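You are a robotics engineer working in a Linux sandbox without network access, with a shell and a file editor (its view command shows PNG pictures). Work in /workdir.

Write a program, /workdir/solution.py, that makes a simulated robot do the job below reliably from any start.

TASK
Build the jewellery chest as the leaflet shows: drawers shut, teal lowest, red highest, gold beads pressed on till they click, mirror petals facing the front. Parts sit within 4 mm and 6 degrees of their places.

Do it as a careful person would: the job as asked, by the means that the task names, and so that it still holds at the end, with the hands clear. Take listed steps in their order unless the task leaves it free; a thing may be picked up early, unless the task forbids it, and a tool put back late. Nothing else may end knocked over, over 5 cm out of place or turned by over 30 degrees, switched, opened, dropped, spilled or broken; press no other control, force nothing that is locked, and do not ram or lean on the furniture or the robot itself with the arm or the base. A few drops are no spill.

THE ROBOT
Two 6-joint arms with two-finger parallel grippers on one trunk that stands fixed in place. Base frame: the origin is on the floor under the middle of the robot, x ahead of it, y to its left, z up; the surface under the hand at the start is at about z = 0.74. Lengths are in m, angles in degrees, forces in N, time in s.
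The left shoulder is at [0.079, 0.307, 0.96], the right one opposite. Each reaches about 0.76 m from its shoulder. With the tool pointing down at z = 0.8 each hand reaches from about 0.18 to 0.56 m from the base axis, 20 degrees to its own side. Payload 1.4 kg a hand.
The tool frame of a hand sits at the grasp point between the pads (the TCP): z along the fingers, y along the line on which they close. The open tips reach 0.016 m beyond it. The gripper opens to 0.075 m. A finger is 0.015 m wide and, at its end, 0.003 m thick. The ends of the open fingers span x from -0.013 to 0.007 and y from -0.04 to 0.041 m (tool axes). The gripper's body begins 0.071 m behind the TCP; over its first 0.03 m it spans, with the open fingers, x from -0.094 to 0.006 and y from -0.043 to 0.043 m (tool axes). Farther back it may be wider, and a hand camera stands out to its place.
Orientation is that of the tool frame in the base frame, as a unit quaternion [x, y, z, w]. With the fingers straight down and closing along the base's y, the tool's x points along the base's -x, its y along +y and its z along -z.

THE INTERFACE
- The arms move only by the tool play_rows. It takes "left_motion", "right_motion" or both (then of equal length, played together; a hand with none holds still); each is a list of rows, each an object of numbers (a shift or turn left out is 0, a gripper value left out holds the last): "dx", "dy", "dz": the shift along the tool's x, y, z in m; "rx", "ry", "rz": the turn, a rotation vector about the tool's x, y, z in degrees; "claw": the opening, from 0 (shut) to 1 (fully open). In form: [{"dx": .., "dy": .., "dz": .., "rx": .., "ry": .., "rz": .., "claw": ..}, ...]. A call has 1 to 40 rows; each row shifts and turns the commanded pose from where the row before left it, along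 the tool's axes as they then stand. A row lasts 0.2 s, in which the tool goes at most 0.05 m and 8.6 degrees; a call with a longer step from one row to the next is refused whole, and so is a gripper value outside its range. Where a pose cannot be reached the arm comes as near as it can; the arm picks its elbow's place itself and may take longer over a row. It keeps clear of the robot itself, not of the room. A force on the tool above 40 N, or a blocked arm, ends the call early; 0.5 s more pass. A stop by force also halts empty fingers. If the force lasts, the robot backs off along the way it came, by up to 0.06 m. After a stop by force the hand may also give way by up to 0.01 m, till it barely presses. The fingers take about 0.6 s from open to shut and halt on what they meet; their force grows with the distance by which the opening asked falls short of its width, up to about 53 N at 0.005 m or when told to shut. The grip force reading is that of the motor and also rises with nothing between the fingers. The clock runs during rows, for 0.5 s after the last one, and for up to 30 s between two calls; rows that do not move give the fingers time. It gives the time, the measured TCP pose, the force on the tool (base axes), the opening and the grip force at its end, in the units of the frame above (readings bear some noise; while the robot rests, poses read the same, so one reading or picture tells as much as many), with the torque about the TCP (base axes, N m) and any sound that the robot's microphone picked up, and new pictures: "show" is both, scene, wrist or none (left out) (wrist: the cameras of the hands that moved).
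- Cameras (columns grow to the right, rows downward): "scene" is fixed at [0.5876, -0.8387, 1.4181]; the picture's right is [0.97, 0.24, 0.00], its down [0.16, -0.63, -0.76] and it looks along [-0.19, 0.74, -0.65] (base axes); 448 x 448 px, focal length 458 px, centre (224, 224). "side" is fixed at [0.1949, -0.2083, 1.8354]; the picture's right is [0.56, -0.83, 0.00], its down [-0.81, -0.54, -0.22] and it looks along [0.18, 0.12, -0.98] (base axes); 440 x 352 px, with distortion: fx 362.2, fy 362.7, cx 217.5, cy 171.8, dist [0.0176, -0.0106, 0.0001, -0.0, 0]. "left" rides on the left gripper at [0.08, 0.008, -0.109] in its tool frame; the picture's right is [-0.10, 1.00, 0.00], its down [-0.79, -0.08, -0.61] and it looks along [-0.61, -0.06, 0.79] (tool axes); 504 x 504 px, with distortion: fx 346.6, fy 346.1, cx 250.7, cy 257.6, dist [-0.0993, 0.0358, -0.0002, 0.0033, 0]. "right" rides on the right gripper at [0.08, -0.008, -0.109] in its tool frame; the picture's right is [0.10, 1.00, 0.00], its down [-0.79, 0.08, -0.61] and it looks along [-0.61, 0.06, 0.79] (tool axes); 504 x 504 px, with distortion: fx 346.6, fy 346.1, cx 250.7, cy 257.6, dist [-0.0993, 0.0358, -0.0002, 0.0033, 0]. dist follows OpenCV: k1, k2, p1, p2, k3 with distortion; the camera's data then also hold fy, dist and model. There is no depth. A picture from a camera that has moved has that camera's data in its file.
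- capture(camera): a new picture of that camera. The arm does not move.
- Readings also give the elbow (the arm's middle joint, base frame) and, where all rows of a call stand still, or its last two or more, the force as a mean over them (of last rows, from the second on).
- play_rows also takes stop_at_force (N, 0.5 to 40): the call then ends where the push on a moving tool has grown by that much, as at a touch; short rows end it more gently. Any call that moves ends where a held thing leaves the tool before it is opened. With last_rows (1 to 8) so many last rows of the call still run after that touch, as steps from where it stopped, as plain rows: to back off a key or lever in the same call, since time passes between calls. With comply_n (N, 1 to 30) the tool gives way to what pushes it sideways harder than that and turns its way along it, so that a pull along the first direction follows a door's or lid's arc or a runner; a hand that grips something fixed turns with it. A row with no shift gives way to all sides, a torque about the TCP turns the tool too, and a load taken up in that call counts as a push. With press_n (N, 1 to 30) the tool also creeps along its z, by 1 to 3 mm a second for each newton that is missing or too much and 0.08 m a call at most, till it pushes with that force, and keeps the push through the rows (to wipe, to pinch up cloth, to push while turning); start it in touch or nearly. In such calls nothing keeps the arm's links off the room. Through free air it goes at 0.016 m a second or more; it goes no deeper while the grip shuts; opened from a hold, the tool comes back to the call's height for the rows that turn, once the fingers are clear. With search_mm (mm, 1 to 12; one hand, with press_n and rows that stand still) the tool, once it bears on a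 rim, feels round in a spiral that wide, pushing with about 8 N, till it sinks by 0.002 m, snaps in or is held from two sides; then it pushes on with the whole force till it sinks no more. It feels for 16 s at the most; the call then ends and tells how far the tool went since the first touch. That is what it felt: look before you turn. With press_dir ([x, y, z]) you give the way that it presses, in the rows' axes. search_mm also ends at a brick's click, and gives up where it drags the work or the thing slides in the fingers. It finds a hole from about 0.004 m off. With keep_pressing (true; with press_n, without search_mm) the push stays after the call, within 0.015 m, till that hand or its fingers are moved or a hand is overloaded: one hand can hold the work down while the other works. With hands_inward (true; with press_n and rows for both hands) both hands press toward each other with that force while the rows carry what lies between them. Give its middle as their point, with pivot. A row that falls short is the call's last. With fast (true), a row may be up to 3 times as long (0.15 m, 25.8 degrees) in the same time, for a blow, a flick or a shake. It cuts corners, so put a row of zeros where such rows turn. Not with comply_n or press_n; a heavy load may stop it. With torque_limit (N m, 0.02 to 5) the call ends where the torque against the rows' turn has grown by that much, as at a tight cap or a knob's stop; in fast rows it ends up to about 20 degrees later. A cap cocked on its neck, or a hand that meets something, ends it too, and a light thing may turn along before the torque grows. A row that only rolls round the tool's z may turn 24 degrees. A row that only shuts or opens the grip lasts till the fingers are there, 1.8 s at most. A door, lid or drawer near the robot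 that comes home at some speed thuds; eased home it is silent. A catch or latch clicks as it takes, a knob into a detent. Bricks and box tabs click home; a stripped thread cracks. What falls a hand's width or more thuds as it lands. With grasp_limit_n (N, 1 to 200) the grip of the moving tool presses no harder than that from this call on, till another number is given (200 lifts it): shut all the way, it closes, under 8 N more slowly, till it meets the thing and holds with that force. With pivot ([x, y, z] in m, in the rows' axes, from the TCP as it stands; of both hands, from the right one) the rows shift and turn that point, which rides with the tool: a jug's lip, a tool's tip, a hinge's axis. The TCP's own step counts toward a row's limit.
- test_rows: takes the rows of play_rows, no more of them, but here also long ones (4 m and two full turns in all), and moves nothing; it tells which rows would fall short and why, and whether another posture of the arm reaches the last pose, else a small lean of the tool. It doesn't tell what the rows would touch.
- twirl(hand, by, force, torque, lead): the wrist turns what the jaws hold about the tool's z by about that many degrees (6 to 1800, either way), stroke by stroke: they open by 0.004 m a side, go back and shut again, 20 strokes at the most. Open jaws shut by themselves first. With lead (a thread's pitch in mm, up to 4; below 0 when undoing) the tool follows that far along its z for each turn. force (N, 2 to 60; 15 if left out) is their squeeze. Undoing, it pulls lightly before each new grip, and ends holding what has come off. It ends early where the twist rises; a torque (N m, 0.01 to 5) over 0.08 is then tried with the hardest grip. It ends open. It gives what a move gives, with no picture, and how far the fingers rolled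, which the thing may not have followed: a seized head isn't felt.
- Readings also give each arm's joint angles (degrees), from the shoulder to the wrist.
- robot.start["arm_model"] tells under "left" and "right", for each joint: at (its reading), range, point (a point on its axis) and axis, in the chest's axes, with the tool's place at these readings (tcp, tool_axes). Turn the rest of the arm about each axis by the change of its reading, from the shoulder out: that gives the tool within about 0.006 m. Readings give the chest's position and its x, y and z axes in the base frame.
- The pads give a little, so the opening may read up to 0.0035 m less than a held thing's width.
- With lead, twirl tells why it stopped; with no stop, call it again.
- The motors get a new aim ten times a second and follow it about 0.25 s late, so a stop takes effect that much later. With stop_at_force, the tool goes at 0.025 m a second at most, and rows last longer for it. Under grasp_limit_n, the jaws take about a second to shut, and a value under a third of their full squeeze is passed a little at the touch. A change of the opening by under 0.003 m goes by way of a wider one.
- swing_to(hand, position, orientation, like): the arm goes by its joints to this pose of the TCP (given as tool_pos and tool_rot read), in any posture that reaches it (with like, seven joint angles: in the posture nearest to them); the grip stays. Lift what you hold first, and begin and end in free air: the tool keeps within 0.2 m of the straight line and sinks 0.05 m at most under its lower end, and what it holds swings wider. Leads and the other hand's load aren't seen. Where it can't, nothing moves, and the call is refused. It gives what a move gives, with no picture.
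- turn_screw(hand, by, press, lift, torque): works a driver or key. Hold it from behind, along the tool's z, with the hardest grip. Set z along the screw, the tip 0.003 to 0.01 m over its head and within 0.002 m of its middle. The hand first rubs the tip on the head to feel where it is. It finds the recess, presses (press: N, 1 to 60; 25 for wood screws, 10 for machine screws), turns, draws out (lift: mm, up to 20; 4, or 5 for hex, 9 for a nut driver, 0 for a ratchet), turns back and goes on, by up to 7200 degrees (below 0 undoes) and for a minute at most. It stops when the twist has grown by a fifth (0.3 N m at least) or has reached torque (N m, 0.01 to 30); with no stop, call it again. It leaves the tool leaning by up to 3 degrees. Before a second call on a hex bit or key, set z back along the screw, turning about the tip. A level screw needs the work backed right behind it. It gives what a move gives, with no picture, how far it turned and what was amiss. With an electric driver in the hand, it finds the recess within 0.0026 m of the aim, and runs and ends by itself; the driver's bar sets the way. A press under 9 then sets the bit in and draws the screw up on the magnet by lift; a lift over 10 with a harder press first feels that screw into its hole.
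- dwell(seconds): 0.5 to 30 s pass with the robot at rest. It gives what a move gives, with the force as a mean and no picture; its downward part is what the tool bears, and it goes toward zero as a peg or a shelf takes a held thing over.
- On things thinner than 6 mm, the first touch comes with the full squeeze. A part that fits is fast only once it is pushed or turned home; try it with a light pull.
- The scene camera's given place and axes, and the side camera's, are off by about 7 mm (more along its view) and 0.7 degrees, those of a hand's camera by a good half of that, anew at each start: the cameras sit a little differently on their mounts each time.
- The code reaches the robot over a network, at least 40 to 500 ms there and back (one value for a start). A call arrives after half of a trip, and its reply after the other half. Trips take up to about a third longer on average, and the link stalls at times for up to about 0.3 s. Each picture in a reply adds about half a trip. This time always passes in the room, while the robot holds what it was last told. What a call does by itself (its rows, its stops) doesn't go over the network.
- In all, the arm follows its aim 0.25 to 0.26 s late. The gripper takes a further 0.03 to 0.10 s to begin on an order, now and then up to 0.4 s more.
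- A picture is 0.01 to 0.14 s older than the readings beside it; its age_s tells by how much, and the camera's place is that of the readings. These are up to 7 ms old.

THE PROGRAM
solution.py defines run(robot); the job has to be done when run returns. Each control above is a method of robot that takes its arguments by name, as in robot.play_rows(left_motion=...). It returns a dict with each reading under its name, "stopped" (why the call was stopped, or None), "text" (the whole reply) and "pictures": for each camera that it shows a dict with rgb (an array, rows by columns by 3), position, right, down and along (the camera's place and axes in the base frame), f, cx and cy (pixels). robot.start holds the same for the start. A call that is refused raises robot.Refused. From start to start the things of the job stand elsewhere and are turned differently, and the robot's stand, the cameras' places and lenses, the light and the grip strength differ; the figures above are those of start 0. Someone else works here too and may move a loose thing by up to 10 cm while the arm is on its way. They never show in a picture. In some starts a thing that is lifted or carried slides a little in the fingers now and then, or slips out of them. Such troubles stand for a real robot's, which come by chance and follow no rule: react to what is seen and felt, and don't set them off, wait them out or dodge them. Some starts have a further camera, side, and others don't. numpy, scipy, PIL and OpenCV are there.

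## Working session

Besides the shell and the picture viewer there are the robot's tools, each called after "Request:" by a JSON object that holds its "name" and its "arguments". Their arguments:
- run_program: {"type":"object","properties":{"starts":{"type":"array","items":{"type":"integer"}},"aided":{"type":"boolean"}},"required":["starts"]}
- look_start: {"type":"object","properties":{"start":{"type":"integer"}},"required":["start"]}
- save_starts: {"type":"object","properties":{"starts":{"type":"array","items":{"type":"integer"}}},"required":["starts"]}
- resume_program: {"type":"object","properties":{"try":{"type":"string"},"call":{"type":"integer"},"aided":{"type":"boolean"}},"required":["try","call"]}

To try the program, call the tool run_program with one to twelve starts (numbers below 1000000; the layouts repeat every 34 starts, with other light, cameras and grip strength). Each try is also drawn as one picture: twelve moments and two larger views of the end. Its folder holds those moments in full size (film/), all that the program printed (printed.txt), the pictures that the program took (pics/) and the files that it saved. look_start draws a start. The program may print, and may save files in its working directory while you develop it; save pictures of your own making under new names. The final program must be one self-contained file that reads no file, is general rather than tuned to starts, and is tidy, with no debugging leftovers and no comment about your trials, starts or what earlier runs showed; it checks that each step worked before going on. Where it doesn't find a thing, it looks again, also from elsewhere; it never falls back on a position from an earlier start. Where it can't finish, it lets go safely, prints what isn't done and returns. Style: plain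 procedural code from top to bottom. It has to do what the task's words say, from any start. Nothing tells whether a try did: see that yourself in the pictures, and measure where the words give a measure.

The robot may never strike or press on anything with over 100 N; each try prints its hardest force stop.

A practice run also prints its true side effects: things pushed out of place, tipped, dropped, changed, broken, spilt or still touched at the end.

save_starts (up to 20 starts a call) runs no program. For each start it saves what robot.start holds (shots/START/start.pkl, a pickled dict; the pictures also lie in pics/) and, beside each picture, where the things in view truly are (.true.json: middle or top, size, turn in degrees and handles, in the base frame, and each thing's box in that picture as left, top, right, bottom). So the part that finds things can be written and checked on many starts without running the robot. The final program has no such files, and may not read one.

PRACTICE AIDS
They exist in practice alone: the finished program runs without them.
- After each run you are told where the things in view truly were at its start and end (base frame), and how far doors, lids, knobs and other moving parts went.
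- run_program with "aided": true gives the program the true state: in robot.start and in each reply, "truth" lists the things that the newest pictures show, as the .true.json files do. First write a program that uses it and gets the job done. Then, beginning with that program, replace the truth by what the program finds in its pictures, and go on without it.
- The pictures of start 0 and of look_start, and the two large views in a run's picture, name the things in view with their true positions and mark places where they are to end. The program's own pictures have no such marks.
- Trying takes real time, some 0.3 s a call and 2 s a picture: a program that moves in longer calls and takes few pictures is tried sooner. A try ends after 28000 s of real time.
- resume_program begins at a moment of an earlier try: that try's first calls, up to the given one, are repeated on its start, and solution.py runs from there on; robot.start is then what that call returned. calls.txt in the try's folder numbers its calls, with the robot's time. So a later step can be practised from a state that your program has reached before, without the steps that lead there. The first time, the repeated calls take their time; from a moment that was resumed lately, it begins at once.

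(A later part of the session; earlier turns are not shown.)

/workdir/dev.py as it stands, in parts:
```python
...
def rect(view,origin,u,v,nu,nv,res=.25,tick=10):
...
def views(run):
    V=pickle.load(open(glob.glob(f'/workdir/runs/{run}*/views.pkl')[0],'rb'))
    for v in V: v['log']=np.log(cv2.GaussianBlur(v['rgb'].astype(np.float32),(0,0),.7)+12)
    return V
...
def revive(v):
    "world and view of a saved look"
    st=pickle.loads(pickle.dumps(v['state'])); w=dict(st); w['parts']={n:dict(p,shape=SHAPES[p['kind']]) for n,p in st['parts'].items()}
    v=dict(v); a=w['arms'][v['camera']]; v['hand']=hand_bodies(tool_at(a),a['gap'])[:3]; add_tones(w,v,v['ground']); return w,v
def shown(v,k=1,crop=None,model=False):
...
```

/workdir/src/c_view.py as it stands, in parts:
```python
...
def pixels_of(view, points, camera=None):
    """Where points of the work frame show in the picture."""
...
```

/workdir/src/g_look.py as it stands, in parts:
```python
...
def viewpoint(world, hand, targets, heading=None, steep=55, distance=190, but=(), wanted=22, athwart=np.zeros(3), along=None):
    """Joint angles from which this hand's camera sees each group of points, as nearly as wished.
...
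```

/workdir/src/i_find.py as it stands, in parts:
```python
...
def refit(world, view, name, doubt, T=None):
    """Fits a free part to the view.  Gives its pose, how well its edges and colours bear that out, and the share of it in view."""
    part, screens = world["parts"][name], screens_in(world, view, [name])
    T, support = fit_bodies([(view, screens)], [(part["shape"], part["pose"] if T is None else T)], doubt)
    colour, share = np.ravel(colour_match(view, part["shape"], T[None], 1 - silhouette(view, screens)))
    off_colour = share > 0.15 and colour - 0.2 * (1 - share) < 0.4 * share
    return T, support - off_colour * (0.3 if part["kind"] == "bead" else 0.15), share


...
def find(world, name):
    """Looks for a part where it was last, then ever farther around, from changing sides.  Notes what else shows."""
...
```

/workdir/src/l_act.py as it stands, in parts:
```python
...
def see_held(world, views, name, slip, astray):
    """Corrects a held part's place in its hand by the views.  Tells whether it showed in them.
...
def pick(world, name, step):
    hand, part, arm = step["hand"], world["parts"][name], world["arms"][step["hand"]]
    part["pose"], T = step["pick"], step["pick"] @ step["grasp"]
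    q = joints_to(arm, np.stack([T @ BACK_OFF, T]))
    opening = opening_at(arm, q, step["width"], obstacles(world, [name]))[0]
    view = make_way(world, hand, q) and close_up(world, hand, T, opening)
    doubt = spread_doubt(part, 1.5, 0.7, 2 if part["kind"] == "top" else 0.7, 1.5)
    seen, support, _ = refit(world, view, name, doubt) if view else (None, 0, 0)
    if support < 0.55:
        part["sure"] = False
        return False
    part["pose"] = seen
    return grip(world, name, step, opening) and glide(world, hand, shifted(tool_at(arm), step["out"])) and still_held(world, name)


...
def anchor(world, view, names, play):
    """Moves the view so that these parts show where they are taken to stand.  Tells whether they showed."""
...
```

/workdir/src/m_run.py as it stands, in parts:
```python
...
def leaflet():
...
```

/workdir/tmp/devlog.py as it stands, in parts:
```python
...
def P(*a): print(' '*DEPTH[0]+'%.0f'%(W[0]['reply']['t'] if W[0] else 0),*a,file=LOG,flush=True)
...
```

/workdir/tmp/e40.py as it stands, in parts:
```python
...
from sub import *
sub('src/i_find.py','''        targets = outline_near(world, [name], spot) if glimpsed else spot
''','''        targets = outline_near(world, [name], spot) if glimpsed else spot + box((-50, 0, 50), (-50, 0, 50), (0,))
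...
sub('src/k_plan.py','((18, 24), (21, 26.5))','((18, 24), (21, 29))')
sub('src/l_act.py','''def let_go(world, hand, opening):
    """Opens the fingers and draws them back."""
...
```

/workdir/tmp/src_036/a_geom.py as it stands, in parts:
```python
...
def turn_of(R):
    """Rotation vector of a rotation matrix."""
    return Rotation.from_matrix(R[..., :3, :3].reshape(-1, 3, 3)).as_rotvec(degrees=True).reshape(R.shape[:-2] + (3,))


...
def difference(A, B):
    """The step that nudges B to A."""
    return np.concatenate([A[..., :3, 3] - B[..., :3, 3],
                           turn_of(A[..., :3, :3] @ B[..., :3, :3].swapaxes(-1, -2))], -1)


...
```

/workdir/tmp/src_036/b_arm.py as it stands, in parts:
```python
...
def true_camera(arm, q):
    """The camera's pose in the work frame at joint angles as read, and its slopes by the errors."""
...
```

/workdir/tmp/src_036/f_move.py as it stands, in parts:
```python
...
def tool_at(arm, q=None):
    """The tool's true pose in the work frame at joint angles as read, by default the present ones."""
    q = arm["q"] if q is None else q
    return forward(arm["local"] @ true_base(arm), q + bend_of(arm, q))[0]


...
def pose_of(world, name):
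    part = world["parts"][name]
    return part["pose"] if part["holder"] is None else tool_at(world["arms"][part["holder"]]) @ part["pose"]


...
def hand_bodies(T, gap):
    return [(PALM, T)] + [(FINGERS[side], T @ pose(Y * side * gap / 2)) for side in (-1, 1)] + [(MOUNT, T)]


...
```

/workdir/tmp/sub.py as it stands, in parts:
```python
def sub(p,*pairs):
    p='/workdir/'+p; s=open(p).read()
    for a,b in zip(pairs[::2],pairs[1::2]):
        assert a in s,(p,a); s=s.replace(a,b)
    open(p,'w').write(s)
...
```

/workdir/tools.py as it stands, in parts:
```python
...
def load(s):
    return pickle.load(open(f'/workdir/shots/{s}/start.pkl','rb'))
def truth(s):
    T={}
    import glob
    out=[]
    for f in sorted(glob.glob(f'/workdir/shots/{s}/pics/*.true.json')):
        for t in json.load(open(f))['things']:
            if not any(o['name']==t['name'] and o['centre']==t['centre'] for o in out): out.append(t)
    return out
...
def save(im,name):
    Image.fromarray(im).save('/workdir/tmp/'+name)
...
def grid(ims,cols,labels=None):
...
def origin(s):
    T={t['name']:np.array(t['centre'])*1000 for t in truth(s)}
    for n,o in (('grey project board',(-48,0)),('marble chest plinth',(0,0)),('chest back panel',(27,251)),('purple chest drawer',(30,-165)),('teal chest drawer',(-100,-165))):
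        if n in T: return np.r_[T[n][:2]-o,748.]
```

View /workdir/tmp/a.png

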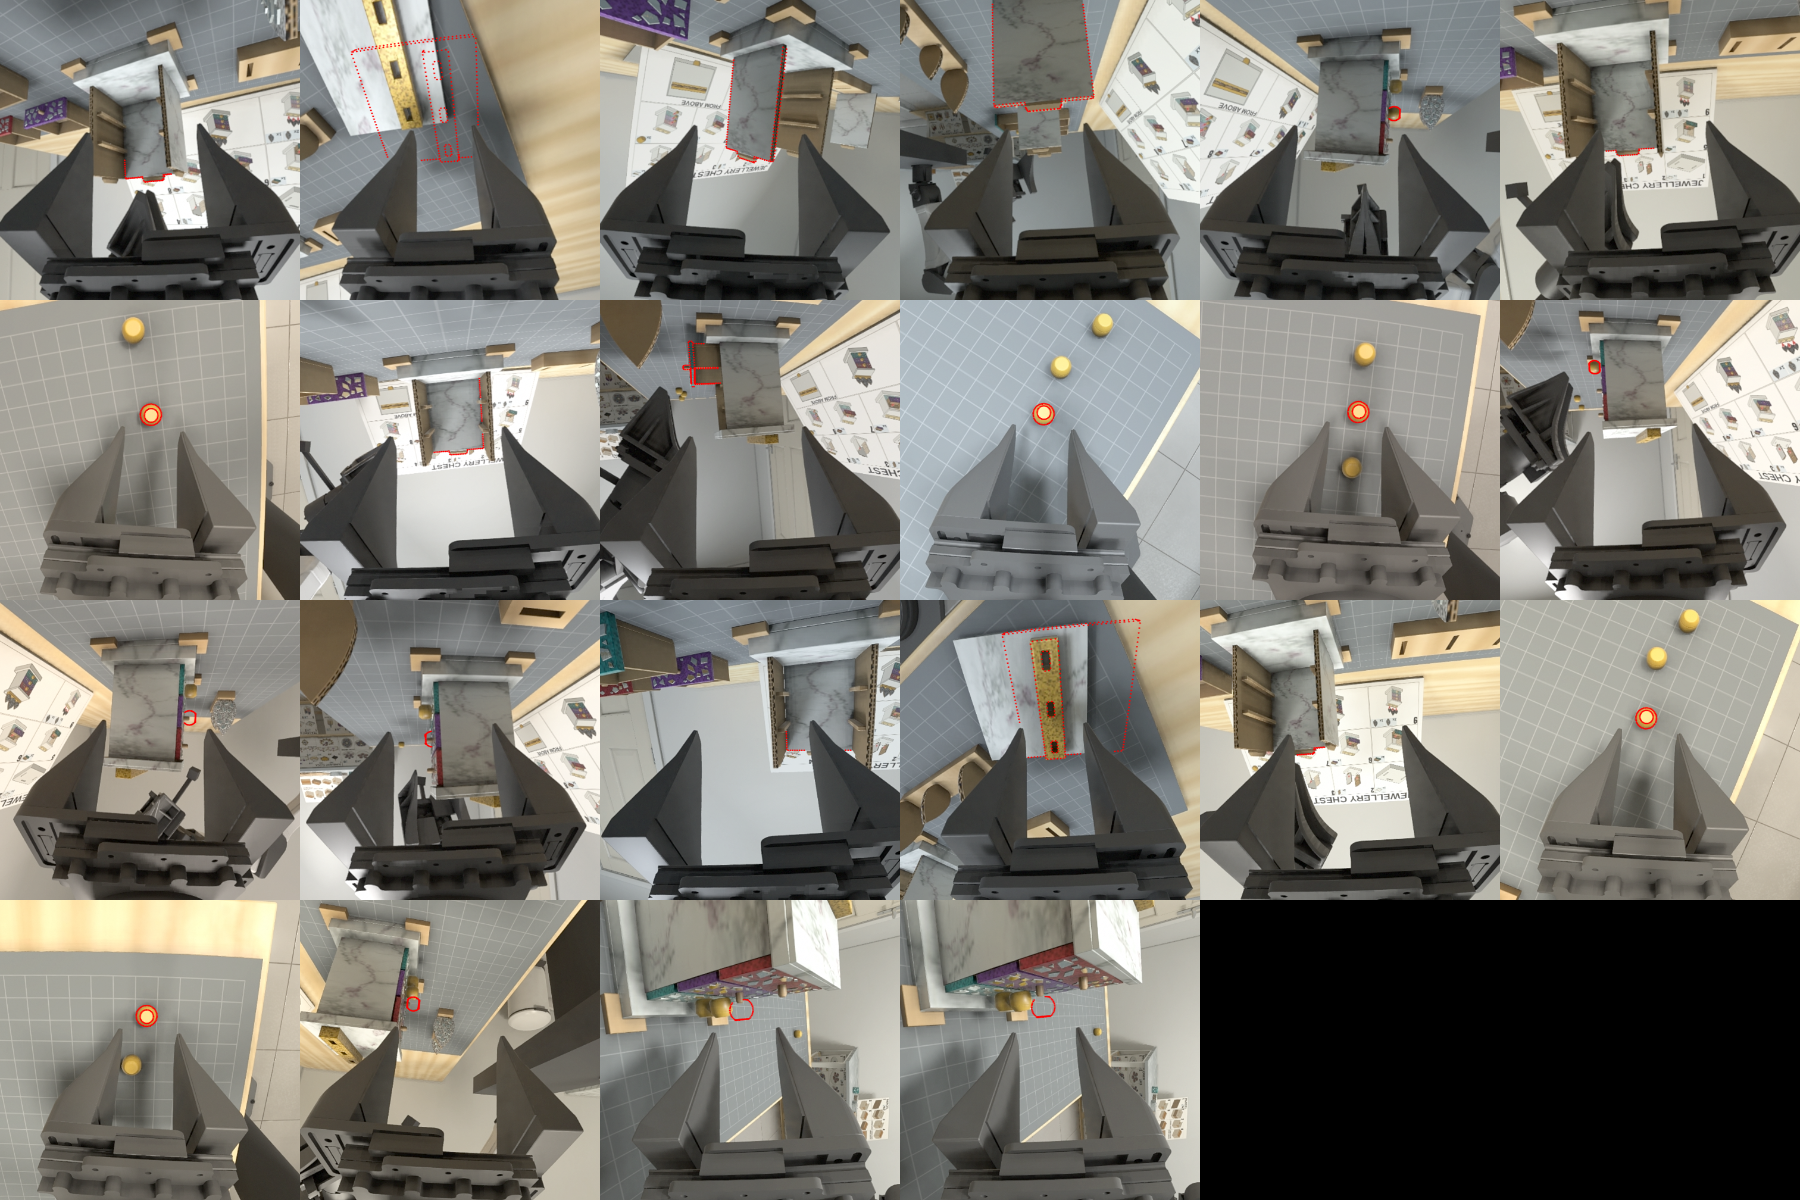

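```bash
cd /workdir && python - <<'E'
import sys; sys.path.insert(0,'/workdir/tmp')
from sub import *
sub('src/i_find.py','< 0.4 * share','< 0.28 * share')
sub('src/l_act.py','    if support < 0.55:\n        part["sure"]','    if support < 0.57:\n        part["sure"]')
E
export OMP_NUM_THREADS=1; (python tmp/blind.py 1 > tmp/o1 2>&1 & python tmp/blind.py 12 > tmp/o2 2>&1; wait); cat tmp/o1 tmp/o2; python mk.py; python tmp/lint.py | grep undefined; cat tmp/smoke.py | head -30
```

```text
1 [ 453. -100.  748.] [-393.  100.  212.] robot 958s looks 89 cpu {'travel': 55, 'viewpoint': 45, 'plan': 32, 'steady': 4}
   second side panel  ok r[-24 0 95] l[24 0 95] 1s | look_aslant FAILED
   teal drawer        ok r[18 -38 34] l[-21 6 20] r[13 -38 35] 3s | look_aslant FAILED
12 [553. 100. 748.] [-493. -100.  212.] robot 864s looks 86 cpu {'travel': 44, 'viewpoint': 38, 'plan': 22, 'steady': 2}
   second bead        ok r[-1 0 12] 2s | travel FAILED
undefined RESUME in run
exec(open('/workdir/dev.py').read())
class R: start=load(0)
w=new_world(R)
for h in HANDS: measure_seat(w['arms'][h],R.start['pictures'][h]); print(w['arms'][h]['error'][SEAT])
```

```bash
cd /workdir && cat > tmp/t55.py <<'E'
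exec(open('/workdir/dev.py').read())
C=pickle.load(open('/workdir/tmp/beads.pkl','rb')); J=leaflet()
for run,name,vs,old,tip in C[-6:]:
    w,other=revive(vs[1]); _,own=revive(vs[0]); job=J[name]; hand=own['camera']
    anchor(w,other,job['on'],(6,)+job['play'][1:])
    T0=pose_of(w,name); own['pose']=w['arms'][hand]['local']@true_camera(w['arms'][hand],w['arms'][hand]['q'])[0]; own['hand']=hand_bodies(tool_at(w['arms'][hand]),w['arms'][hand]['gap'])[:3]
    print(run,name,see_held(w,[own,other],name,5,.7),difference(pose_of(w,name),T0)[:3])
V=views('036_start114'); seq=[6,27,27]
w,v=revive(V[6]); w['chance']=np.random.default_rng(0)
def park(*a): return True
def look_at(world,hand,targets,**k):
    print('look',np.shape(targets),viewpoint(world,hand,targets,**k)); k=seq.pop(0); u=revive(V[k]); w['arms']=u[0]['arms']; return u[1]
print(find(w,'top'),w['parts']['top']['pose'][:3,3],turn_of(w['parts']['top']['pose']))
print([ (np.array(t['centre'])*1000-origin(12),t['yaw']+90) for t in truth(12) if 'chest top' in t['name']])
E
python tmp/t55.py
```

```text
036_start106 first bead True [-2.97 -0.36 -0.38]
036_start106 second bead True [-5.62 -0.8  -0.23]
036_start106 third bead True [-1.61  0.01  0.44]
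036_start129 first bead True [-0.49 -0.41 -0.09]
036_start129 second bead True [-3.62 -0.07  0.59]
036_start129 third bead True [-4.59 -1.01 -1.18]
look (9, 3) [ 20.21  38.57 -12.57  56.95   1.68  -7.39]
look (9, 3) [ 60.97  62.19 -43.79  13.65  15.04  -8.61]
True [-135.79  335.61    1.02] [ 2.62 -0.96 61.58]
[(array([-136.,  335.,   11.]), 62.0)]
```

Request:
{"name": "run_program", "arguments": {"starts": [148,153,163,140]}}

```text
start 148: the program ran to its end; ended at 1275 s after 543 calls; force stops 0; side effects: none; picture: runs/037_start148/film.png
truly, at the start (base frame, m): chest side panel middle [0.58, 0.232, 0.816], turned 0.0 degrees; chest side panel middle [0.58, 0.29, 0.816], turned 0.0 degrees; chest back panel middle [0.58, 0.351, 0.816], turned 0.0 degrees; marble chest top middle [0.417, 0.435, 0.759], turned -28.0 degrees; teal chest drawer middle [0.453, -0.065, 0.765], turned -90.0 degrees; purple chest drawer middle [0.583, -0.065, 0.765], turned -90.0 degrees; red chest drawer middle [0.583, -0.195, 0.765], turned -90.0 degrees; tall crest petal middle [0.441, 0.234, 0.791], turned 0.0 degrees; short crest petal middle [0.44, 0.292, 0.779], turned 0.0 degrees; short crest petal middle [0.44, 0.35, 0.779], turned 0.0 degrees; gold drawer bead middle [0.425, -0.156, 0.755], turned -13.0 degrees; gold drawer bead middle [0.445, -0.215, 0.755], turned -90.0 degrees; gold drawer bead middle [0.442, -0.277, 0.755], turned 85.0 degrees
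truly, at the end (base frame, m): chest side panel middle [0.556, 0.141, 0.82], turned 0.0 degrees; chest side panel middle [0.556, 0.061, 0.82], turned -180.0 degrees; chest back panel middle [0.591, 0.1, 0.82], turned -90.0 degrees; marble chest top middle [0.557, 0.1, 0.889], turned -90.0 degrees; teal chest drawer middle [0.545, 0.101, 0.787], turned -90.0 degrees; purple chest drawer middle [0.545, 0.101, 0.823], turned -90.0 degrees; red chest drawer middle [0.545, 0.1, 0.859], turned -90.0 degrees; tall crest petal middle [0.467, 0.055, 0.752], turned 1.0 degrees; short crest petal middle [0.573, 0.064, 0.917], turned -90.0 degrees; short crest petal middle [0.573, 0.137, 0.917], turned -88.0 degrees; gold drawer bead middle [0.55, -0.138, 0.755], turned 141.0 degrees; gold drawer bead middle [0.504, 0.1, 0.859], turned 90.0 degrees; gold drawer bead middle [0.505, 0.101, 0.787], turned -90.0 degrees
Not done: second bead
Not done: tall petal
The chest is built.

start 153: the program ran to its end; ended at 1690 s after 677 calls; force stops 0; side effects: none; picture: runs/037_start153/film.png
truly, at the start (base frame, m): chest side panel middle [0.53, 0.132, 0.816], turned 0.0 degrees; chest side panel middle [0.53, 0.19, 0.816], turned 0.0 degrees; chest back panel middle [0.53, 0.251, 0.816], turned 0.0 degrees; marble chest top middle [0.361, 0.359, 0.759], turned -53.0 degrees; teal chest drawer middle [0.403, -0.165, 0.765], turned -90.0 degrees; purple chest drawer middle [0.533, -0.165, 0.765], turned -90.0 degrees; red chest drawer middle [0.533, -0.295, 0.765], turned -90.0 degrees; tall crest petal middle [0.391, 0.134, 0.791], turned 0.0 degrees; short crest petal middle [0.39, 0.192, 0.779], turned 0.0 degrees; short crest petal middle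 [0.39, 0.25, 0.779], turned 0.0 degrees; gold drawer bead middle [0.41, -0.267, 0.755], turned 120.0 degrees; gold drawer bead middle [0.395, -0.315, 0.755], turned -90.0 degrees; gold drawer bead middle [0.395, -0.365, 0.755], turned -90.0 degrees; grey project board middle [0.455, 0.0, 0.753], turned -90.0 degrees; marble chest plinth middle [0.503, 0.0, 0.759], turned -90.0 degrees
truly, at the end (base frame, m): chest side panel middle [0.507, 0.04, 0.82], turned 0.0 degrees; chest side panel middle [0.507, -0.041, 0.82], turned 180.0 degrees; chest back panel middle [0.542, -0.001, 0.82], turned 90.0 degrees; marble chest top middle [0.508, -0.001, 0.889], turned -90.0 degrees; teal chest drawer middle [0.495, 0.0, 0.787], turned -90.0 degrees; purple chest drawer middle [0.495, 0.0, 0.823], turned -90.0 degrees; red chest drawer middle [0.495, -0.001, 0.859], turned -90.0 degrees; tall crest petal middle [0.524, -0.002, 0.929], turned -89.0 degrees; short crest petal middle [0.524, -0.037, 0.917], turned -90.0 degrees; short crest petal middle [0.524, 0.036, 0.917], turned -90.0 degrees; gold drawer bead middle [0.455, 0.0, 0.859], turned 90.0 degrees; gold drawer bead middle [0.455, 0.0, 0.823], turned -90.0 degrees; gold drawer bead middle [0.454, 0.0, 0.787], turned 90.0 degrees
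The chest is built.

start 163: the program ran to its end; ended at 1568 s after 661 calls; force stops 0; side effects: none; picture: runs/037_start163/film.png
truly, at the start (base frame, m): chest side panel middle [0.48, 0.031, 0.816], turned 0.0 degrees; chest side panel middle [0.48, 0.089, 0.816], turned 0.0 degrees; chest back panel middle [0.48, 0.151, 0.816], turned 0.0 degrees; marble chest top middle [0.388, 0.29, 0.759], turned 146.0 degrees; teal chest drawer middle [0.353, -0.265, 0.765], turned -90.0 degrees; purple chest drawer middle [0.483, -0.265, 0.765], turned -90.0 degrees; red chest drawer middle [0.483, -0.395, 0.765], turned -90.0 degrees; tall crest petal middle [0.341, 0.034, 0.791], turned 0.0 degrees; short crest petal middle [0.34, 0.092, 0.779], turned 0.0 degrees; short crest petal middle [0.34, 0.15, 0.779], turned 0.0 degrees; gold drawer bead middle [0.345, -0.365, 0.755], turned -90.0 degrees; gold drawer bead middle [0.358, -0.419, 0.755], turned 100.0 degrees; gold drawer bead middle [0.345, -0.465, 0.755], turned -90.0 degrees; marble chest plinth middle [0.453, -0.1, 0.759], turned -90.0 degrees; grey project board middle [0.405, -0.1, 0.753], turned -90.0 degrees; chest leaflet middle [0.724, -0.115, 0.873], turned -92.0 degrees
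truly, at the end (base frame, m): chest side panel middle [0.456, -0.06, 0.82], turned 0.0 degrees; chest side panel middle [0.456, -0.14, 0.82], turned -180.0 degrees; chest back panel middle [0.491, -0.1, 0.82], turned -90.0 degrees; marble chest top middle [0.457, -0.1, 0.889], turned -90.0 degrees; teal chest drawer middle [0.444, -0.101, 0.787], turned -89.0 degrees; purple chest drawer middle [0.445, -0.101, 0.823], turned -90.0 degrees; red chest drawer middle [0.445, -0.101, 0.859], turned -90.0 degrees; tall crest petal middle [0.473, -0.101, 0.929], turned -90.0 degrees; short crest petal middle [0.34, 0.092, 0.779], turned 0.0 degrees; short crest petal middle [0.34, 0.15, 0.779], turned 0.0 degrees; gold drawer bead middle [0.405, -0.101, 0.859], turned 90.0 degrees; gold drawer bead middle [0.405, -0.101, 0.823], turned 90.0 degrees; gold drawer bead middle [0.404, -0.101, 0.787], turned 91.0 degrees
Not done: first short petal
Not done: second short petal
The chest is built.

start 140: the program ran to its end; ended at 2072 s after 770 calls; force stops 0; side effects: none; picture: runs/037_start140/film.png
truly, at the start (base frame, m): chest side panel middle [0.58, -0.019, 0.816], turned 0.0 degrees; chest side panel middle [0.58, 0.039, 0.816], turned 0.0 degrees; chest back panel middle [0.58, 0.101, 0.816], turned 0.0 degrees; marble chest top middle [0.428, 0.206, 0.759], turned 27.0 degrees; teal chest drawer middle [0.453, -0.315, 0.765], turned -90.0 degrees; purple chest drawer middle [0.583, -0.315, 0.765], turned -90.0 degrees; red chest drawer middle [0.583, -0.445, 0.765], turned -90.0 degrees; tall crest petal middle [0.441, -0.016, 0.791], turned 0.0 degrees; short crest petal middle [0.44, 0.042, 0.779], turned 0.0 degrees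; short crest petal middle [0.44, 0.1, 0.779], turned 0.0 degrees; gold drawer bead middle [0.445, -0.415, 0.755], turned -90.0 degrees; gold drawer bead middle [0.445, -0.465, 0.755], turned -90.0 degrees; gold drawer bead middle [0.445, -0.515, 0.755], turned -90.0 degrees; grey project board middle [0.505, -0.15, 0.753], turned -90.0 degrees; marble chest plinth middle [0.553, -0.15, 0.759], turned -90.0 degrees
truly, at the end (base frame, m): chest side panel middle [0.556, -0.11, 0.82], turned 0.0 degrees; chest side panel middle [0.556, -0.191, 0.82], turned 180.0 degrees; chest back panel middle [0.591, -0.151, 0.82], turned -90.0 degrees; marble chest top middle [0.557, -0.15, 0.889], turned -90.0 degrees; teal chest drawer middle [0.545, -0.15, 0.787], turned -90.0 degrees; purple chest drawer middle [0.546, -0.15, 0.823], turned -90.0 degrees; red chest drawer middle [0.545, -0.15, 0.859], turned -90.0 degrees; tall crest petal middle [0.573, -0.151, 0.929], turned -90.0 degrees; short crest petal middle [0.441, 0.042, 0.779], turned 0.0 degrees; short crest petal middle [0.573, -0.114, 0.917], turned -90.0 degrees; gold drawer bead middle [0.505, -0.15, 0.787], turned 90.0 degrees; gold drawer bead middle [0.505, -0.15, 0.859], turned 90.0 degrees; gold drawer bead middle [0.505, -0.15, 0.823], turned -90.0 degrees
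Not done: first short petal
The chest is built.
```

```bash
cd /workdir; ./sm 037; grep '!!' runs/037*/log.txt | grep -v snap | cut -c1-220
```

```text
## 037_start140
 first_sid:70 second_si:159(!pick find hand take2 pk5 rub4 !peck) back_pane:250(!travel !pick find hand2 take2 pk5 rub4 !peck) top:147(hand2) teal_draw:124(pres) purple_dr:128(pres) red_drawe:111(pk2 rub pres) first_bea:72 second_be:66 third_bea:181(take2 pk2 stea2 rub3 !drive) first_sho:142(find !find) second_sh:234(!pick2 find2 hand2) tall_peta:173(hand2 pk2 rub)
## 037_start148
 first_sid:46 second_si:86(hand rub) back_pane:132(hand2) top:88(hand) teal_draw:116(pres) purple_dr:105(pres) red_drawe:96(pres) first_bea:56 second_be:79(THUD !travel !put find3 !pick3) third_bea:149(take2 pk2 stea2 rub3 !drive) first_sho:119(hand2) second_sh:64 tall_peta:42(hand THUD !travel !hand_over find)
## 037_start153
 first_sid:56 second_si:101(hand rub) back_pane:177(hand2 rub) top:113(hand) teal_draw:138(pres) purple_dr:124(pk2 rub pres) red_drawe:114(pres) first_bea:64 second_be:112(stea !travel) third_bea:337(take4 pk4 stea4 rub9 !drive3 !put) first_sho:135(hand2) second_sh:57 tall_peta:64
## 037_start163
 first_sid:57 second_si:96(hand) back_pane:139(hand2) top:172(hand3) teal_draw:146(hand pres) purple_dr:106(pres) red_drawe:96(pres) first_bea:75(pk2 rub) second_be:98(stea) third_bea:95(stea) first_sho:116(find !find) second_sh:110(find !find) tall_peta:78(rub3)
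runs/037_start148/log.txt: 839 !! stopped in row 16 (right hand): the held thing left the tool; the commanded pose is now the measured one ['heard: thud', 'stopped in row 16 (right hand): the held thing left the tool; th
runs/037_start148/log.txt: 1260 !! stopped in row 26 (right hand): the held thing left the tool; the commanded pose is now the measured one ['heard: thud', 'stopped in row 26 (right hand): the held thing left the tool; t
```

```bash
cd /workdir && W=110 ./lg 037_start163 "find first short" 30; echo ----; W=110 ./lg 037_start140 "find first short" 14; echo; grep -B3 '< pick' runs/037_start140*/log.txt | cut -c1-110
```

```text
65 > find first short petal
 70 look#9 l  [-1.4 -0.4 -0.2 0.1 -0.2 -0.1]
 70 fit 9 short [-0.7 0.5 -0.3 -0.6 -0.4 -0.8] 0.89
 73 look#10 l  [-0.6 -0.2 0.1 -0.1 0 -0.1]
 73 fit 10 short [0.5 -0.4 -0.1 -0.2 -0.3 -0.2] 0.98
 76 look#11 l  [0 1.2 -0.3 0 0 0.1]
 76 fit 11 short [0.3 -0.1 -0.1 -0.1 -0.2 -0.2] 0.96
 79 look#12 l  [-0.6 -0.1 -0.4 -0.1 -0.1 -0.2]
 79 fit 12 short [0.2 -0.1 -0.2 -0.5 -0.4 0.4] 0.94
 81 look#13 l  [-0.4 0 -0.2 -0.1 -0.2 0]
 81 fit 13 short [0.1 -0.2 -0.1 0 0 -0.2] 0.96
 85 look#14 l  [-0.1 0.6 0 0.1 -0.1 0.2]
 85 fit 14 short [-0.2 0.1 -0.1 0.3 -0.2 -0.2] 0.93
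 88 look#15 l  [-1 -0.5 -0.2 0 -0.2 -0.1]
 88 fit 15 short [0.2 0 -0.1 -0.1 -0.2 0.2] 0.97
 90 look#16 l  [-0.2 -0.7 -0.4 -0.1 -0.3 -0.2]
 90 fit 16 short [0 0 -0.1 -0.1 -0.3 0.2] 0.95
 93 look#17 l  [-0.2 -0.3 -0.3 0 0 -0.1]
 93 fit 17 short [0.1 -0.1 -0.1 -0.2 -0.2 0] 0.98
 97 look#18 l  [0 0.4 0.2 0.2 0 0.2]
 97 fit 18 short [0 -0.1 0 0 0.3 -0.1] 0.97
 101 look#19 l  [-0.4 -0.6 -0.1 0 0.1 -0.1]
 101 fit 19 short [0.4 -0.1 -0.1 -0.2 -0.1 0.1] 0.93
 102 look#20 l  [-0.4 -0.1 -0.4 0 0 -0.2]
 102 fit 20 short [-0.1 -0.1 0 0.1 0.1 -0.4] 0.92
 105 look#21 l  [-0.1 0.1 -0.2 -0.1 -0.1 -0.2]
 105 fit 21 short [-0.2 0.2 0 0.2 0.2 0.6] 0.96
 110 look#22 l  [-0.2 0.6 -0.2 0 -0.1 0.3]
 110 fit 22 short [0.1 0 -0.1 0.2 -0.1 -0.3] 0.97
 113 look#23 l  [-0.8 -0.4 0 -0.1 -0.1 -0.1]
----
82 > find first short petal
 87 look#11 l  [0 0.3 0.3 0 -0.1 0]
 87 fit 11 short [-0.6 0 -0.1 0.3 -0.5 0.5] 0.81
 89 look#12 l  [0.5 0.1 0.2 0.1 0 0.1]
 89 fit 12 short [0.3 0 0 -0.1 -0.5 0.3] 0.80
 93 look#13 l  [-0.7 -1.3 0.1 -0.1 0 -0.3]
 93 fit 13 short [0.2 -0.2 -0.1 0 -0.2 -0.1] 0.77
 97 look#14 l  [0.2 0.2 -0.1 0.1 0 0.2]
 97 fit 14 short [0.2 -0.2 -0.1 -0.1 -0.3 -0.4] 0.77
 100 look#15 l  [-0.1 -0.9 0.2 -0.1 0.1 -0.3]
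 100 fit 15 short [0.2 -0.1 0 -0.3 -0.2 0.2] 0.81
 103 look#16 l  [-0.3 0 -0.2 0.2 -0.1 0.2]
 103 fit 16 short [0.5 -0.3 -0.1 -0.1 -0.3 0.1] 0.80
 107 look#17 l  [-0.7 -1.3 -0.2 -0.1 -0.1 -0.2]

 283 stroke l [0.5 -0.5 -1.2 0.1 0.2 -0.1] 
 283 look#47 l UNPLACED None
 283 fit 47 side [0.1 0.2 -0.5 0 -0.2 -1.3] 0.56
283 < pick False 
--
431 plan back panel 2.7s [('right', 24, 0, 95, -0.9, 0.0, -0.5, 5), ('left', -24, 0, 52, -0.0, 0.0, 1.0, 5), (
431 > pick back panel
 431 travel FAILED left
431 < pick False cpu 5.7
--
 1668 stroke r [0.1 -0.6 0.1 0.1 0.4 0] 
 1668 look#124 r  [0.2 -1.2 -0.1 0.1 0.2 -0.1]
 1668 fit 124 short [0 0 0 0 0 0] 0.00
1668 < pick False 
--
 1695 stroke r [0.8 -0.6 0.1 -0.1 -0.1 -0.3] 
 1695 look#126 r  [0.4 -0.5 0.8 0 0.1 0]
 1695 fit 126 short [0 0 0 0 0 0] 0.00
1695 < pick False 
```

```bash
cd /workdir && W=150 ./lg 037_start148 "===== second bead" 45; W=150 ./lg 037_start148 "===== tall" 40
```

```text
811 ===== second bead
811 plan second bead 2.2s [('right', 0, 0, 12, 0.0, 0.0, -1.0, 18)]
811 > pick second bead
 822 look#58 r  [-0.2 -1.3 0 0.2 0.1 0]
 822 fit 58 bead [0.3 0.8 0 0 0 0] 0.71
  832 claw right 0.00 -> 16.40
834 > put second bead T[-49 0 74.5 -46.7 -80.9 46.7]
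 839 !! stopped in row 16 (right hand): the held thing left the tool; the commanded pose is now the measured one ['heard: thud', 'stopped in row 16 (r
 839 travel FAILED right
839 < put False 
839 > find second bead
 848 look#59 r  [0.7 -0.6 0.4 -0.1 0 -0.1]
 848 fit 59 bead [0.7 -0.5 0.2 0 0 0] 0.60
 848 fit 59 bead [0.7 0.6 0.1 0 0 0] 0.58
 848 fit 59 bead [-2.8 -2.2 -0.2 0 0 0] 0.63
 848 fit 59 bead [-3.3 0.5 -0.2 0 0 0] 0.58
848 plan second bead 1.3s [('right', -1, 0, 12, 0.0, 0.0, -1.0, 18)]
848 > pick second bead
 858 look#60 r  [-0.2 -1 -0.8 0 0.3 -0.1]
 858 fit 60 bead [-1.6 -2.8 0.3 0 0 0] 0.53
858 < pick False 
858 > find second bead
 865 look#61 r  [0.2 -0.6 -0.3 0 -0.1 -0.1]
 865 fit 61 bead [0 -0.3 0.1 0 0 0] 0.57
 865 fit 61 bead [0.7 -0.6 0.4 0 0 0] 0.62
 865 fit 61 bead [0.6 0.1 0.4 0 0 0] 0.61
 865 fit 61 bead [4.7 -0.6 0.8 0 0 0] 0.60
 865 fit 61 bead [3.9 2.8 0.8 0 0 0] 0.64
865 plan second bead 1.4s [('right', -1, 0, 12, 0.0, 0.0, -1.0, 18)]
865 > pick second bead
 875 look#62 r  [-0.1 -1 -0.5 0.1 0.3 -0.1]
 875 fit 62 bead [-1.6 -2.3 0.2 0 0 0] 0.52
875 < pick False 
875 > find second bead
 880 look#63 r  [-1.3 -0.1 -1.5 0 0 -0.1]
 880 fit 63 bead [-0.4 -0.3 0.1 0 0 0] 0.63
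 880 fit 63 bead [0.3 -0.9 0.2 0 0 0] 0.61
 880 fit 63 bead [0.3 0.3 0.3 0 0 0] 0.63
 880 fit 63 bead [5.2 -1.1 0.7 0 0 0] 0.64
 880 fit 63 bead [3.9 2.3 0.7 0 0 0] 0.62
880 plan second bead 1.8s [('right', 0, 0, 12, 0.0, 0.0, -1.0, 18)]
880 > pick second bead
 890 look#64 r  [0.5 -0.7 0.4 0.1 0.1 -0.1]
 890 fit 64 bead [-1.3 -2 0.2 0 0 0] 0.55
890 < pick False 
1222 ===== tall petal
1222 plan tall petal 2.7s [('right', -7, 0, 51, 1.0, 0.0, -0.3, 5), ('left', 1, 0, -7, -0.3, 0.0, 1.0, 5), ('right', 7, 0, 51, -1.0, 0.0, -0.3, 5)]
1222 > pick tall petal
 1238 look#83 r  [-2.5 1.9 0.1 0.2 0 0.2]
 1238 fit 83 tall [0.4 -1 -0.4 0.3 0.1 0.6] 0.66
  1250 claw right 0.00 -> 6.40
1253 > hand_over tall petal
 1260 !! stopped in row 26 (right hand): the held thing left the tool; the commanded pose is now the measured one ['heard: thud', 'stopped in row 26 (
 1260 travel FAILED right
1260 < hand_over False 
1260 > find tall petal
 1264 look#84 r  [-0.5 -0.6 -0.1 0.1 -0.1 -0.1]
 1264 fit 84 tall [-0.1 -0.5 0 0.6 -1.6 0.4] 0.98
 1264 fit 84 tall [-0.4 0.8 -0.1 -1.5 0.2 1.1] 0.55
 1264 fit 84 tall [8.4 -4.2 0.9 5.4 -0.4 -14.2] 0.46
 1264 fit 84 tall [1.3 -10 -0.8 1.6 -1.3 -3.9] 0.40
 1264 fit 84 tall [5.3 -1.1 0.1 0.2 0 -1.2] 0.12
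 1264 fit 84 tall [5.7 2.2 0.8 -0.3 0.1 1] 0.20
 1264 fit 84 bead [0.9 -0.5 0.2 0 0 0] 0.83
1264 plan tall petal 1.3s None
1264 plan tall petal 1.2s None
1264 plan tall petal 1.3s None
```

```bash
cd /workdir && cat > tmp/t56.py <<'E'
exec(open('/workdir/dev.py').read())
ims=[]
V=views('037_start148')
for k,c in ((58,0),(60,0),(61,0)):
    v=V[k]; P=v['fits'][0][1][0][1]; x,y=np.clip(pixels_of(v,P[None,:3,3])[0],40,464).astype(int); ims.append(shown(v,5,(x-40,y-40,x+40,y+40)))
for k in (84,): ims.append(cv2.resize(shown(V[k],1),(400,400)))
V=views('037_start163')
for k in (9,10): ims.append(cv2.resize(shown(V[k],1),(400,400)))
V=views('037_start140')
for k in (47,124): ims.append(cv2.resize(shown(V[k],1,model=k==124),(400,400)))
save(grid(ims,4),'a.png')
E
python tmp/t56.py
```

```text
(no output)
```

View /workdir/tmp/a.png

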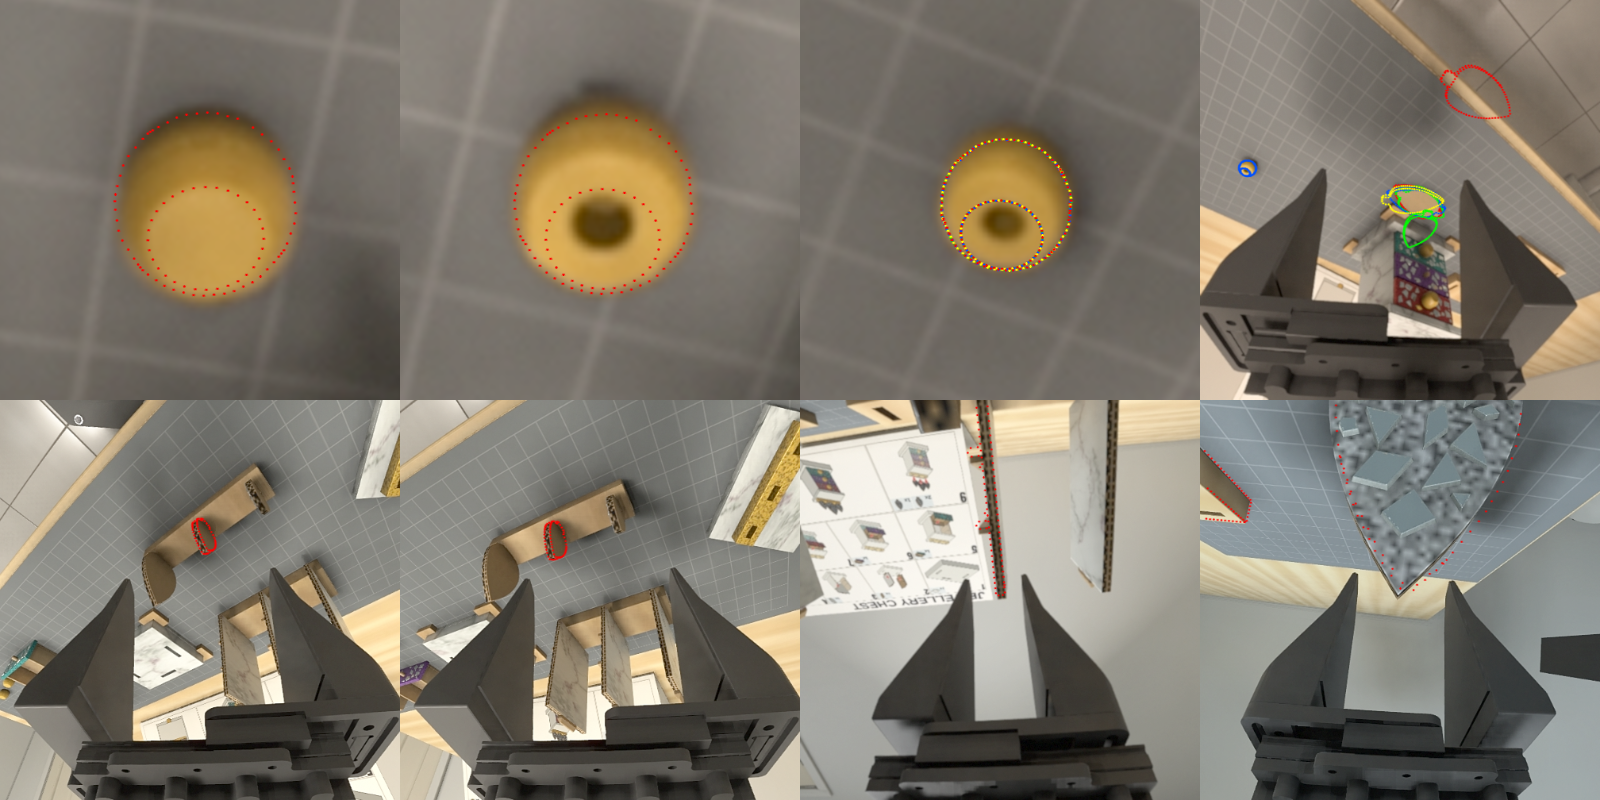

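```bash
cd /workdir && W=120 ./lg 037_start153 "===== third bead" 200 | grep -v 'look#\|claw' | awk '/push/{p=$0; n++; next} {if(n){print p, "(" n ")"; n=0}; print}' | head -62
```

```text
1086 ===== third bead
1086 plan third bead 2.5s [('right', -1, 0, 12, 0.0, 0.0, -1.0, 18)]
1086 > pick third bead
 1110 fit 63 bead [0.7 -0.5 0 0 0 0] 0.72
1117 > put third bead T[-49 0 110.5 119.3 -15.7 -119.3]
 1131 > take_aim third bead T[-49 0 110.5 119.3 -15.7 -119.3]
  1131 fit 64 red [0.3 -2.8 0.1 0 -0.2 -0.4] 0.62
  1141 fit 65 red [2.1 -0.4 1 0 0.2 1.4] 0.91
  1141 fit 64 bead [-0.1 0.2 0.1 0 0 0] 0.75
  1141 fit 65 bead [0 0 0 0 0 0] 0.00
 1146 > peck third bead T[-49 0 110.5 119.3 -15.7 -119.3] arr
  1149 stroke r [7.9 0.5 0.7 0.3 0.1 -0.1]  tip [7.9 0.5 0.6]
  1149 pecked [-1.6 0.5 0.6 0.3 0.1 -0.1]
 1149 > drive third bead T[-49 0 110.5 119.3 -15.7 -119.3] 0
  1149 > steady left
   1162 shove 25.00
   1171   push [4.3 -3.9 -11.9 -1.4 -1.7 -0.5] lead [-8.4 11.6 -25.7 4 3.7 0.9] F [-0.5, -0.1, 5.8] (8)
  1171 shove 9.39
  1178   push [14.9 1.4 0.6 -0.2 0.1 0.9] lead [9.3 -4.8 -5.3 -0.7 0.5 -0.7] F [-5.6, -0.4, 1.7] (6)
  1178 > rub right [1 0 0] 0
  1181 shove 8.00
  1187   push [2.9 1.7 1.2 -0.3 -0.1 -0.1] lead [13.5 -3.9 -4.7 0.1 0.3 0.3] F [-10.2, -1.3, 3.1] (5)
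  1187 > rub right [1 0 0] 0
  1190 shove 8.00
  1197   push [8.1 1.9 5.3 0.9 -0.9 -0.1] lead [12.8 -4 -11.1 -1.4 1.5 0.9] F [-10.3, -2.2, 3.5] (6)
  1197 > rub right [1 0 0] 0
 1204 < drive False cpu 3.2
 1210 > take_aim third bead T[-49 0 110.5 119.3 -15.7 -119.3]
  1210 fit 66 red [-12.9 0.9 0.9 0.2 -0.1 0.7] 0.62
  1220 fit 67 red [-12.3 -0.2 0 0 0 0.8] 0.86
  1220 fit 66 bead [-0.5 -0.3 0.8 0 0 0] 0.67
  1220 fit 67 bead [-1.5 -0.7 -0.8 0 0 0] 0.74
 1224 > peck third bead T[-49 0 110.5 119.3 -15.7 -119.3] arr
  1226 stroke r [9.3 0.5 -0.4 -0.1 0.1 0.1]  tip [9.3 0.5 -0.4]
  1226 pecked [-0.2 0.5 -0.4 -0.1 0.1 0.1]
 1226 > drive third bead T[-49 0 110.5 119.3 -15.7 -119.3] 0
  1226 > steady left
   1236 shove 25.00
   1248   push [0.3 -1.6 -16.1 -0.6 -0.6 0.1] lead [-0.6 6.3 -27.6 2.3 1.9 0] F [-1.3, 1.0, 7.6] (11)
  1248 shove 8.00
  1253   push [9.7 1.3 0.4 -0.1 -0.2 -0.2] lead [12 -2.4 -3.8 -0.8 0.5 0.4] F [-8.4, -1.9, 2.0] (4)
  1253 > rub right [1 0 0] 0
  1256 shove 8.00
  1263   push [8.7 1.4 0.7 0 -0.1 0] lead [13.3 -3.3 -3.6 -0.2 0.4 0.6] F [-10.7, -2.1, 3.7] (6)
  1263 > rub right [1 0 0] 0
  1266 shove 8.00
  1271   push [1.2 0.6 0.6 -0.2 -0.2 -0.6] lead [13.6 -1.1 -4 -0.4 0.8 1.4] F [-10.4, -2.0, 2.4] (4)
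  1271 > rub right [1 0 0] 0
 1278 < drive False 
 1284 > take_aim third bead T[-49 0 110.5 119.3 -15.7 -119.3]
  1284 fit 68 red [13.1 -0.5 -0.6 -0.1 0 -0.4] 0.68
  1289 fit 69 red [0.1 -1.1 0.6 0 0 0.1] 0.87
  1289 fit 68 bead [0.7 0.2 -1.1 0 0 0] 0.65
  1289 fit 69 bead [-0.5 -0.4 0.5 0 0 0] 0.60
 1293 > peck third bead T[-49 0 110.5 119.3 -15.7 -119.3] arr
  1295 stroke r [9 1.8 2.2 0.5 -0.3 0.1]  tip [9 1.8 2.3]
  1295 pecked [-0.5 1.8 2.2 0.5 -0.3 0.1]
 1295 > drive third bead T[-49 0 110.5 119.3 -15.7 -119.3] 0
  1295 > steady left
   1306 shove 25.00
   1319   push [-0.1 0.2 -14.9 -0.3 -0.7 0.1] lead [1 1.7 -19.4 0.6 1.2 -0.3] F [0.2, -1.1, 7.3] (11)
  1319 shove 8.00
```

```bash
cd /workdir && for r in 140 148; do W=120 ./lg 037_start$r "===== third bead" 200 | grep -v 'look#\|claw' | awk '/push/{p=$0; n++; next} {if(n){print p, "(" n ")"; n=0}; print}' | sed -n '6,38p' | grep -v '> rub\|shove\|> peck'; echo; done
```

```text
 1376 > take_aim third bead T[-49 0 110.5 0 -90 0]
  1376 fit 103 red [0.6 -0.4 0.5 -0.1 0 -0.3] 0.72
  1384 fit 104 red [0.6 -0.4 0.5 0.1 0 0.5] 0.87
  1384 fit 103 bead [-0.5 0.2 1.2 0 0 0] 0.89
  1384 fit 104 bead [-0.4 -0.2 0.8 0 0 0] 0.82
  1389 stroke r [8.3 0.9 0 0 0.1 0.1]  tip [8.3 0.9 0]
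  1389 pecked [-1.2 0.9 0 0 0.1 0.1]
 1389 > drive third bead T[-49 0 110.5 0 -90 0] 0
  1389 > steady left
   1412   push [1.3 -1.6 -7.3 -0.8 -0.6 -0.1] lead [-4.4 6.8 -28 2.9 2.8 0.9] F [1.6, -0.9, 1.2] (7)
  1416   push [8.9 -0.3 -4.5 -0.7 0.9 0.3] lead [7.5 -0.3 3.1 0.5 -0.7 -0.1] F [-6.0, 0.1, 3.9] (4)
  1426   push [8.8 1.3 5.3 0.1 -0.9 -0.1] lead [7 -2.8 -10.8 0.3 1.4 0.1] F [-13.4, -1.7, 7.5] (6)
  1433   push [8.5 0.8 5.7 -0.3 -0.8 -0.3] lead [5.2 -1.4 -10.7 0.2 1.6 0.7] F [-13.7, -2.3, 7.1] (3)
 1440 < drive False 
 1446 > take_aim third bead T[-49 0 110.5 0 -90 0]
  1446 fit 105 red [-3.3 -1.2 0.8 -0.1 0 -0.2] 0.76
  1455 fit 106 red [-4.2 -0.1 -0.1 0 -0.1 -0.1] 0.52
  1455 fit 105 bead [0.3 0 -1 0 0 0] 0.84
  1455 fit 106 bead [0 0 0 0 0 0] 0.00
  1467 stroke r [8.8 0.6 0.5 -0.1 0 -0.3]  tip [8.8 0.5 0.5]
  1467 pecked [-0.7 0.5 0.5 -0.1 0 -0.3]
 1467 > drive third bead T[-49 0 110.5 0 -90 0] 0
  1467 > steady left

 920 > take_aim third bead T[-49 0 110.5 0 -90 0]
  920 fit 66 red [-0.2 -1.1 0.3 0.1 -0.2 -0.1] 0.56
  927 fit 67 red [0.9 0.8 0 0 0 -0.1] 0.81
  927 fit 66 bead [-0.3 0.3 0.5 0 0 0] 0.82
  927 fit 67 bead [-2.9 -1.4 -0.8 0 0 0] 1.00
  933 stroke r [7.1 1.4 1.7 0.5 -0.3 0.2]  tip [7.1 1.5 1.7]
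  933 pecked [-2.4 1.5 1.7 0.5 -0.3 0.2]
 933 > drive third bead T[-49 0 110.5 0 -90 0] 0
  933 > steady left
   953   push [0.5 0.4 -16.6 0.2 -0.8 -0.1] lead [-1.9 -0.8 -27.4 0 2.8 -0.4] F [-3.0, 0.1, 6.2] (10)
  957   push [9.7 3.5 2.8 0.5 -0.4 0] lead [10.6 -5.5 -7.5 -0.6 0.8 0.2] F [-5.2, -0.9, 2.2] (4)
  964   push [8.9 2.2 4.7 0.8 -0.5 -0.6] lead [13.1 -4.3 -9.9 -1.1 1 1.3] F [-9.5, -3.6, 4.8] (5)
  974   push [11.3 2.3 6.7 0.6 -0.6 -0.2] lead [15 -5.7 -16.9 -1.1 1.7 1.8] F [-10.0, -3.5, 5.1] (7)
 980 < drive False 
 986 > take_aim third bead T[-49 0 110.5 0 -90 0]
  986 fit 68 red [-2.6 -0.4 1.3 0 0 0.1] 0.60
  996 fit 69 red [-3.1 0.5 0.5 -0.3 0 -0.3] 0.70
  996 fit 68 bead [0.5 1.3 -0.8 0 0 0] 0.74
  996 fit 69 bead [0 0 0 0 0 0] 0.00
  1001 stroke r [8.4 0.1 -1 -0.1 0.2 0]  tip [8.4 0.1 -1]
  1001 pecked [-1.1 0.1 -1 -0.1 0.2 0]
 1001 > drive third bead T[-49 0 110.5 0 -90 0] 0
  1001 > steady left
```

```bash
cd /workdir && cat > tmp/t57.py <<'E'
exec(open('/workdir/dev.py').read())
ims=[]
for d in sorted(glob.glob('/workdir/runs/03[567]*')):
    V=pickle.load(open(d+'/views.pkl','rb'))
    for i,v in enumerate(V):
        p=v['state']['parts']['third bead']
        if p['holder'] and v['camera']!=p['holder'] and len(v.get('fits',[]))>1:
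            v['log']=np.log(cv2.GaussianBlur(v['rgb'].astype(np.float32),(0,0),.7)+12); w,u=revive(v); u['pose']=v['fits'][-1][0]
            c=v['fits'][-1][1][0][1][:3,3]; im=rect(u,c*(0,1,0)+(0,0,110.5),X,Z,(-115,-30),(-22,28),res=.22,tick=20)
            cv2.putText(im,d[14:28]+' #%d'%i,(90,215),0,.5,(0,255,255)); ims.append(im)
save(grid(ims,5),'a.png'); print(len(ims))
E
python tmp/t57.py
```

```text
14
```

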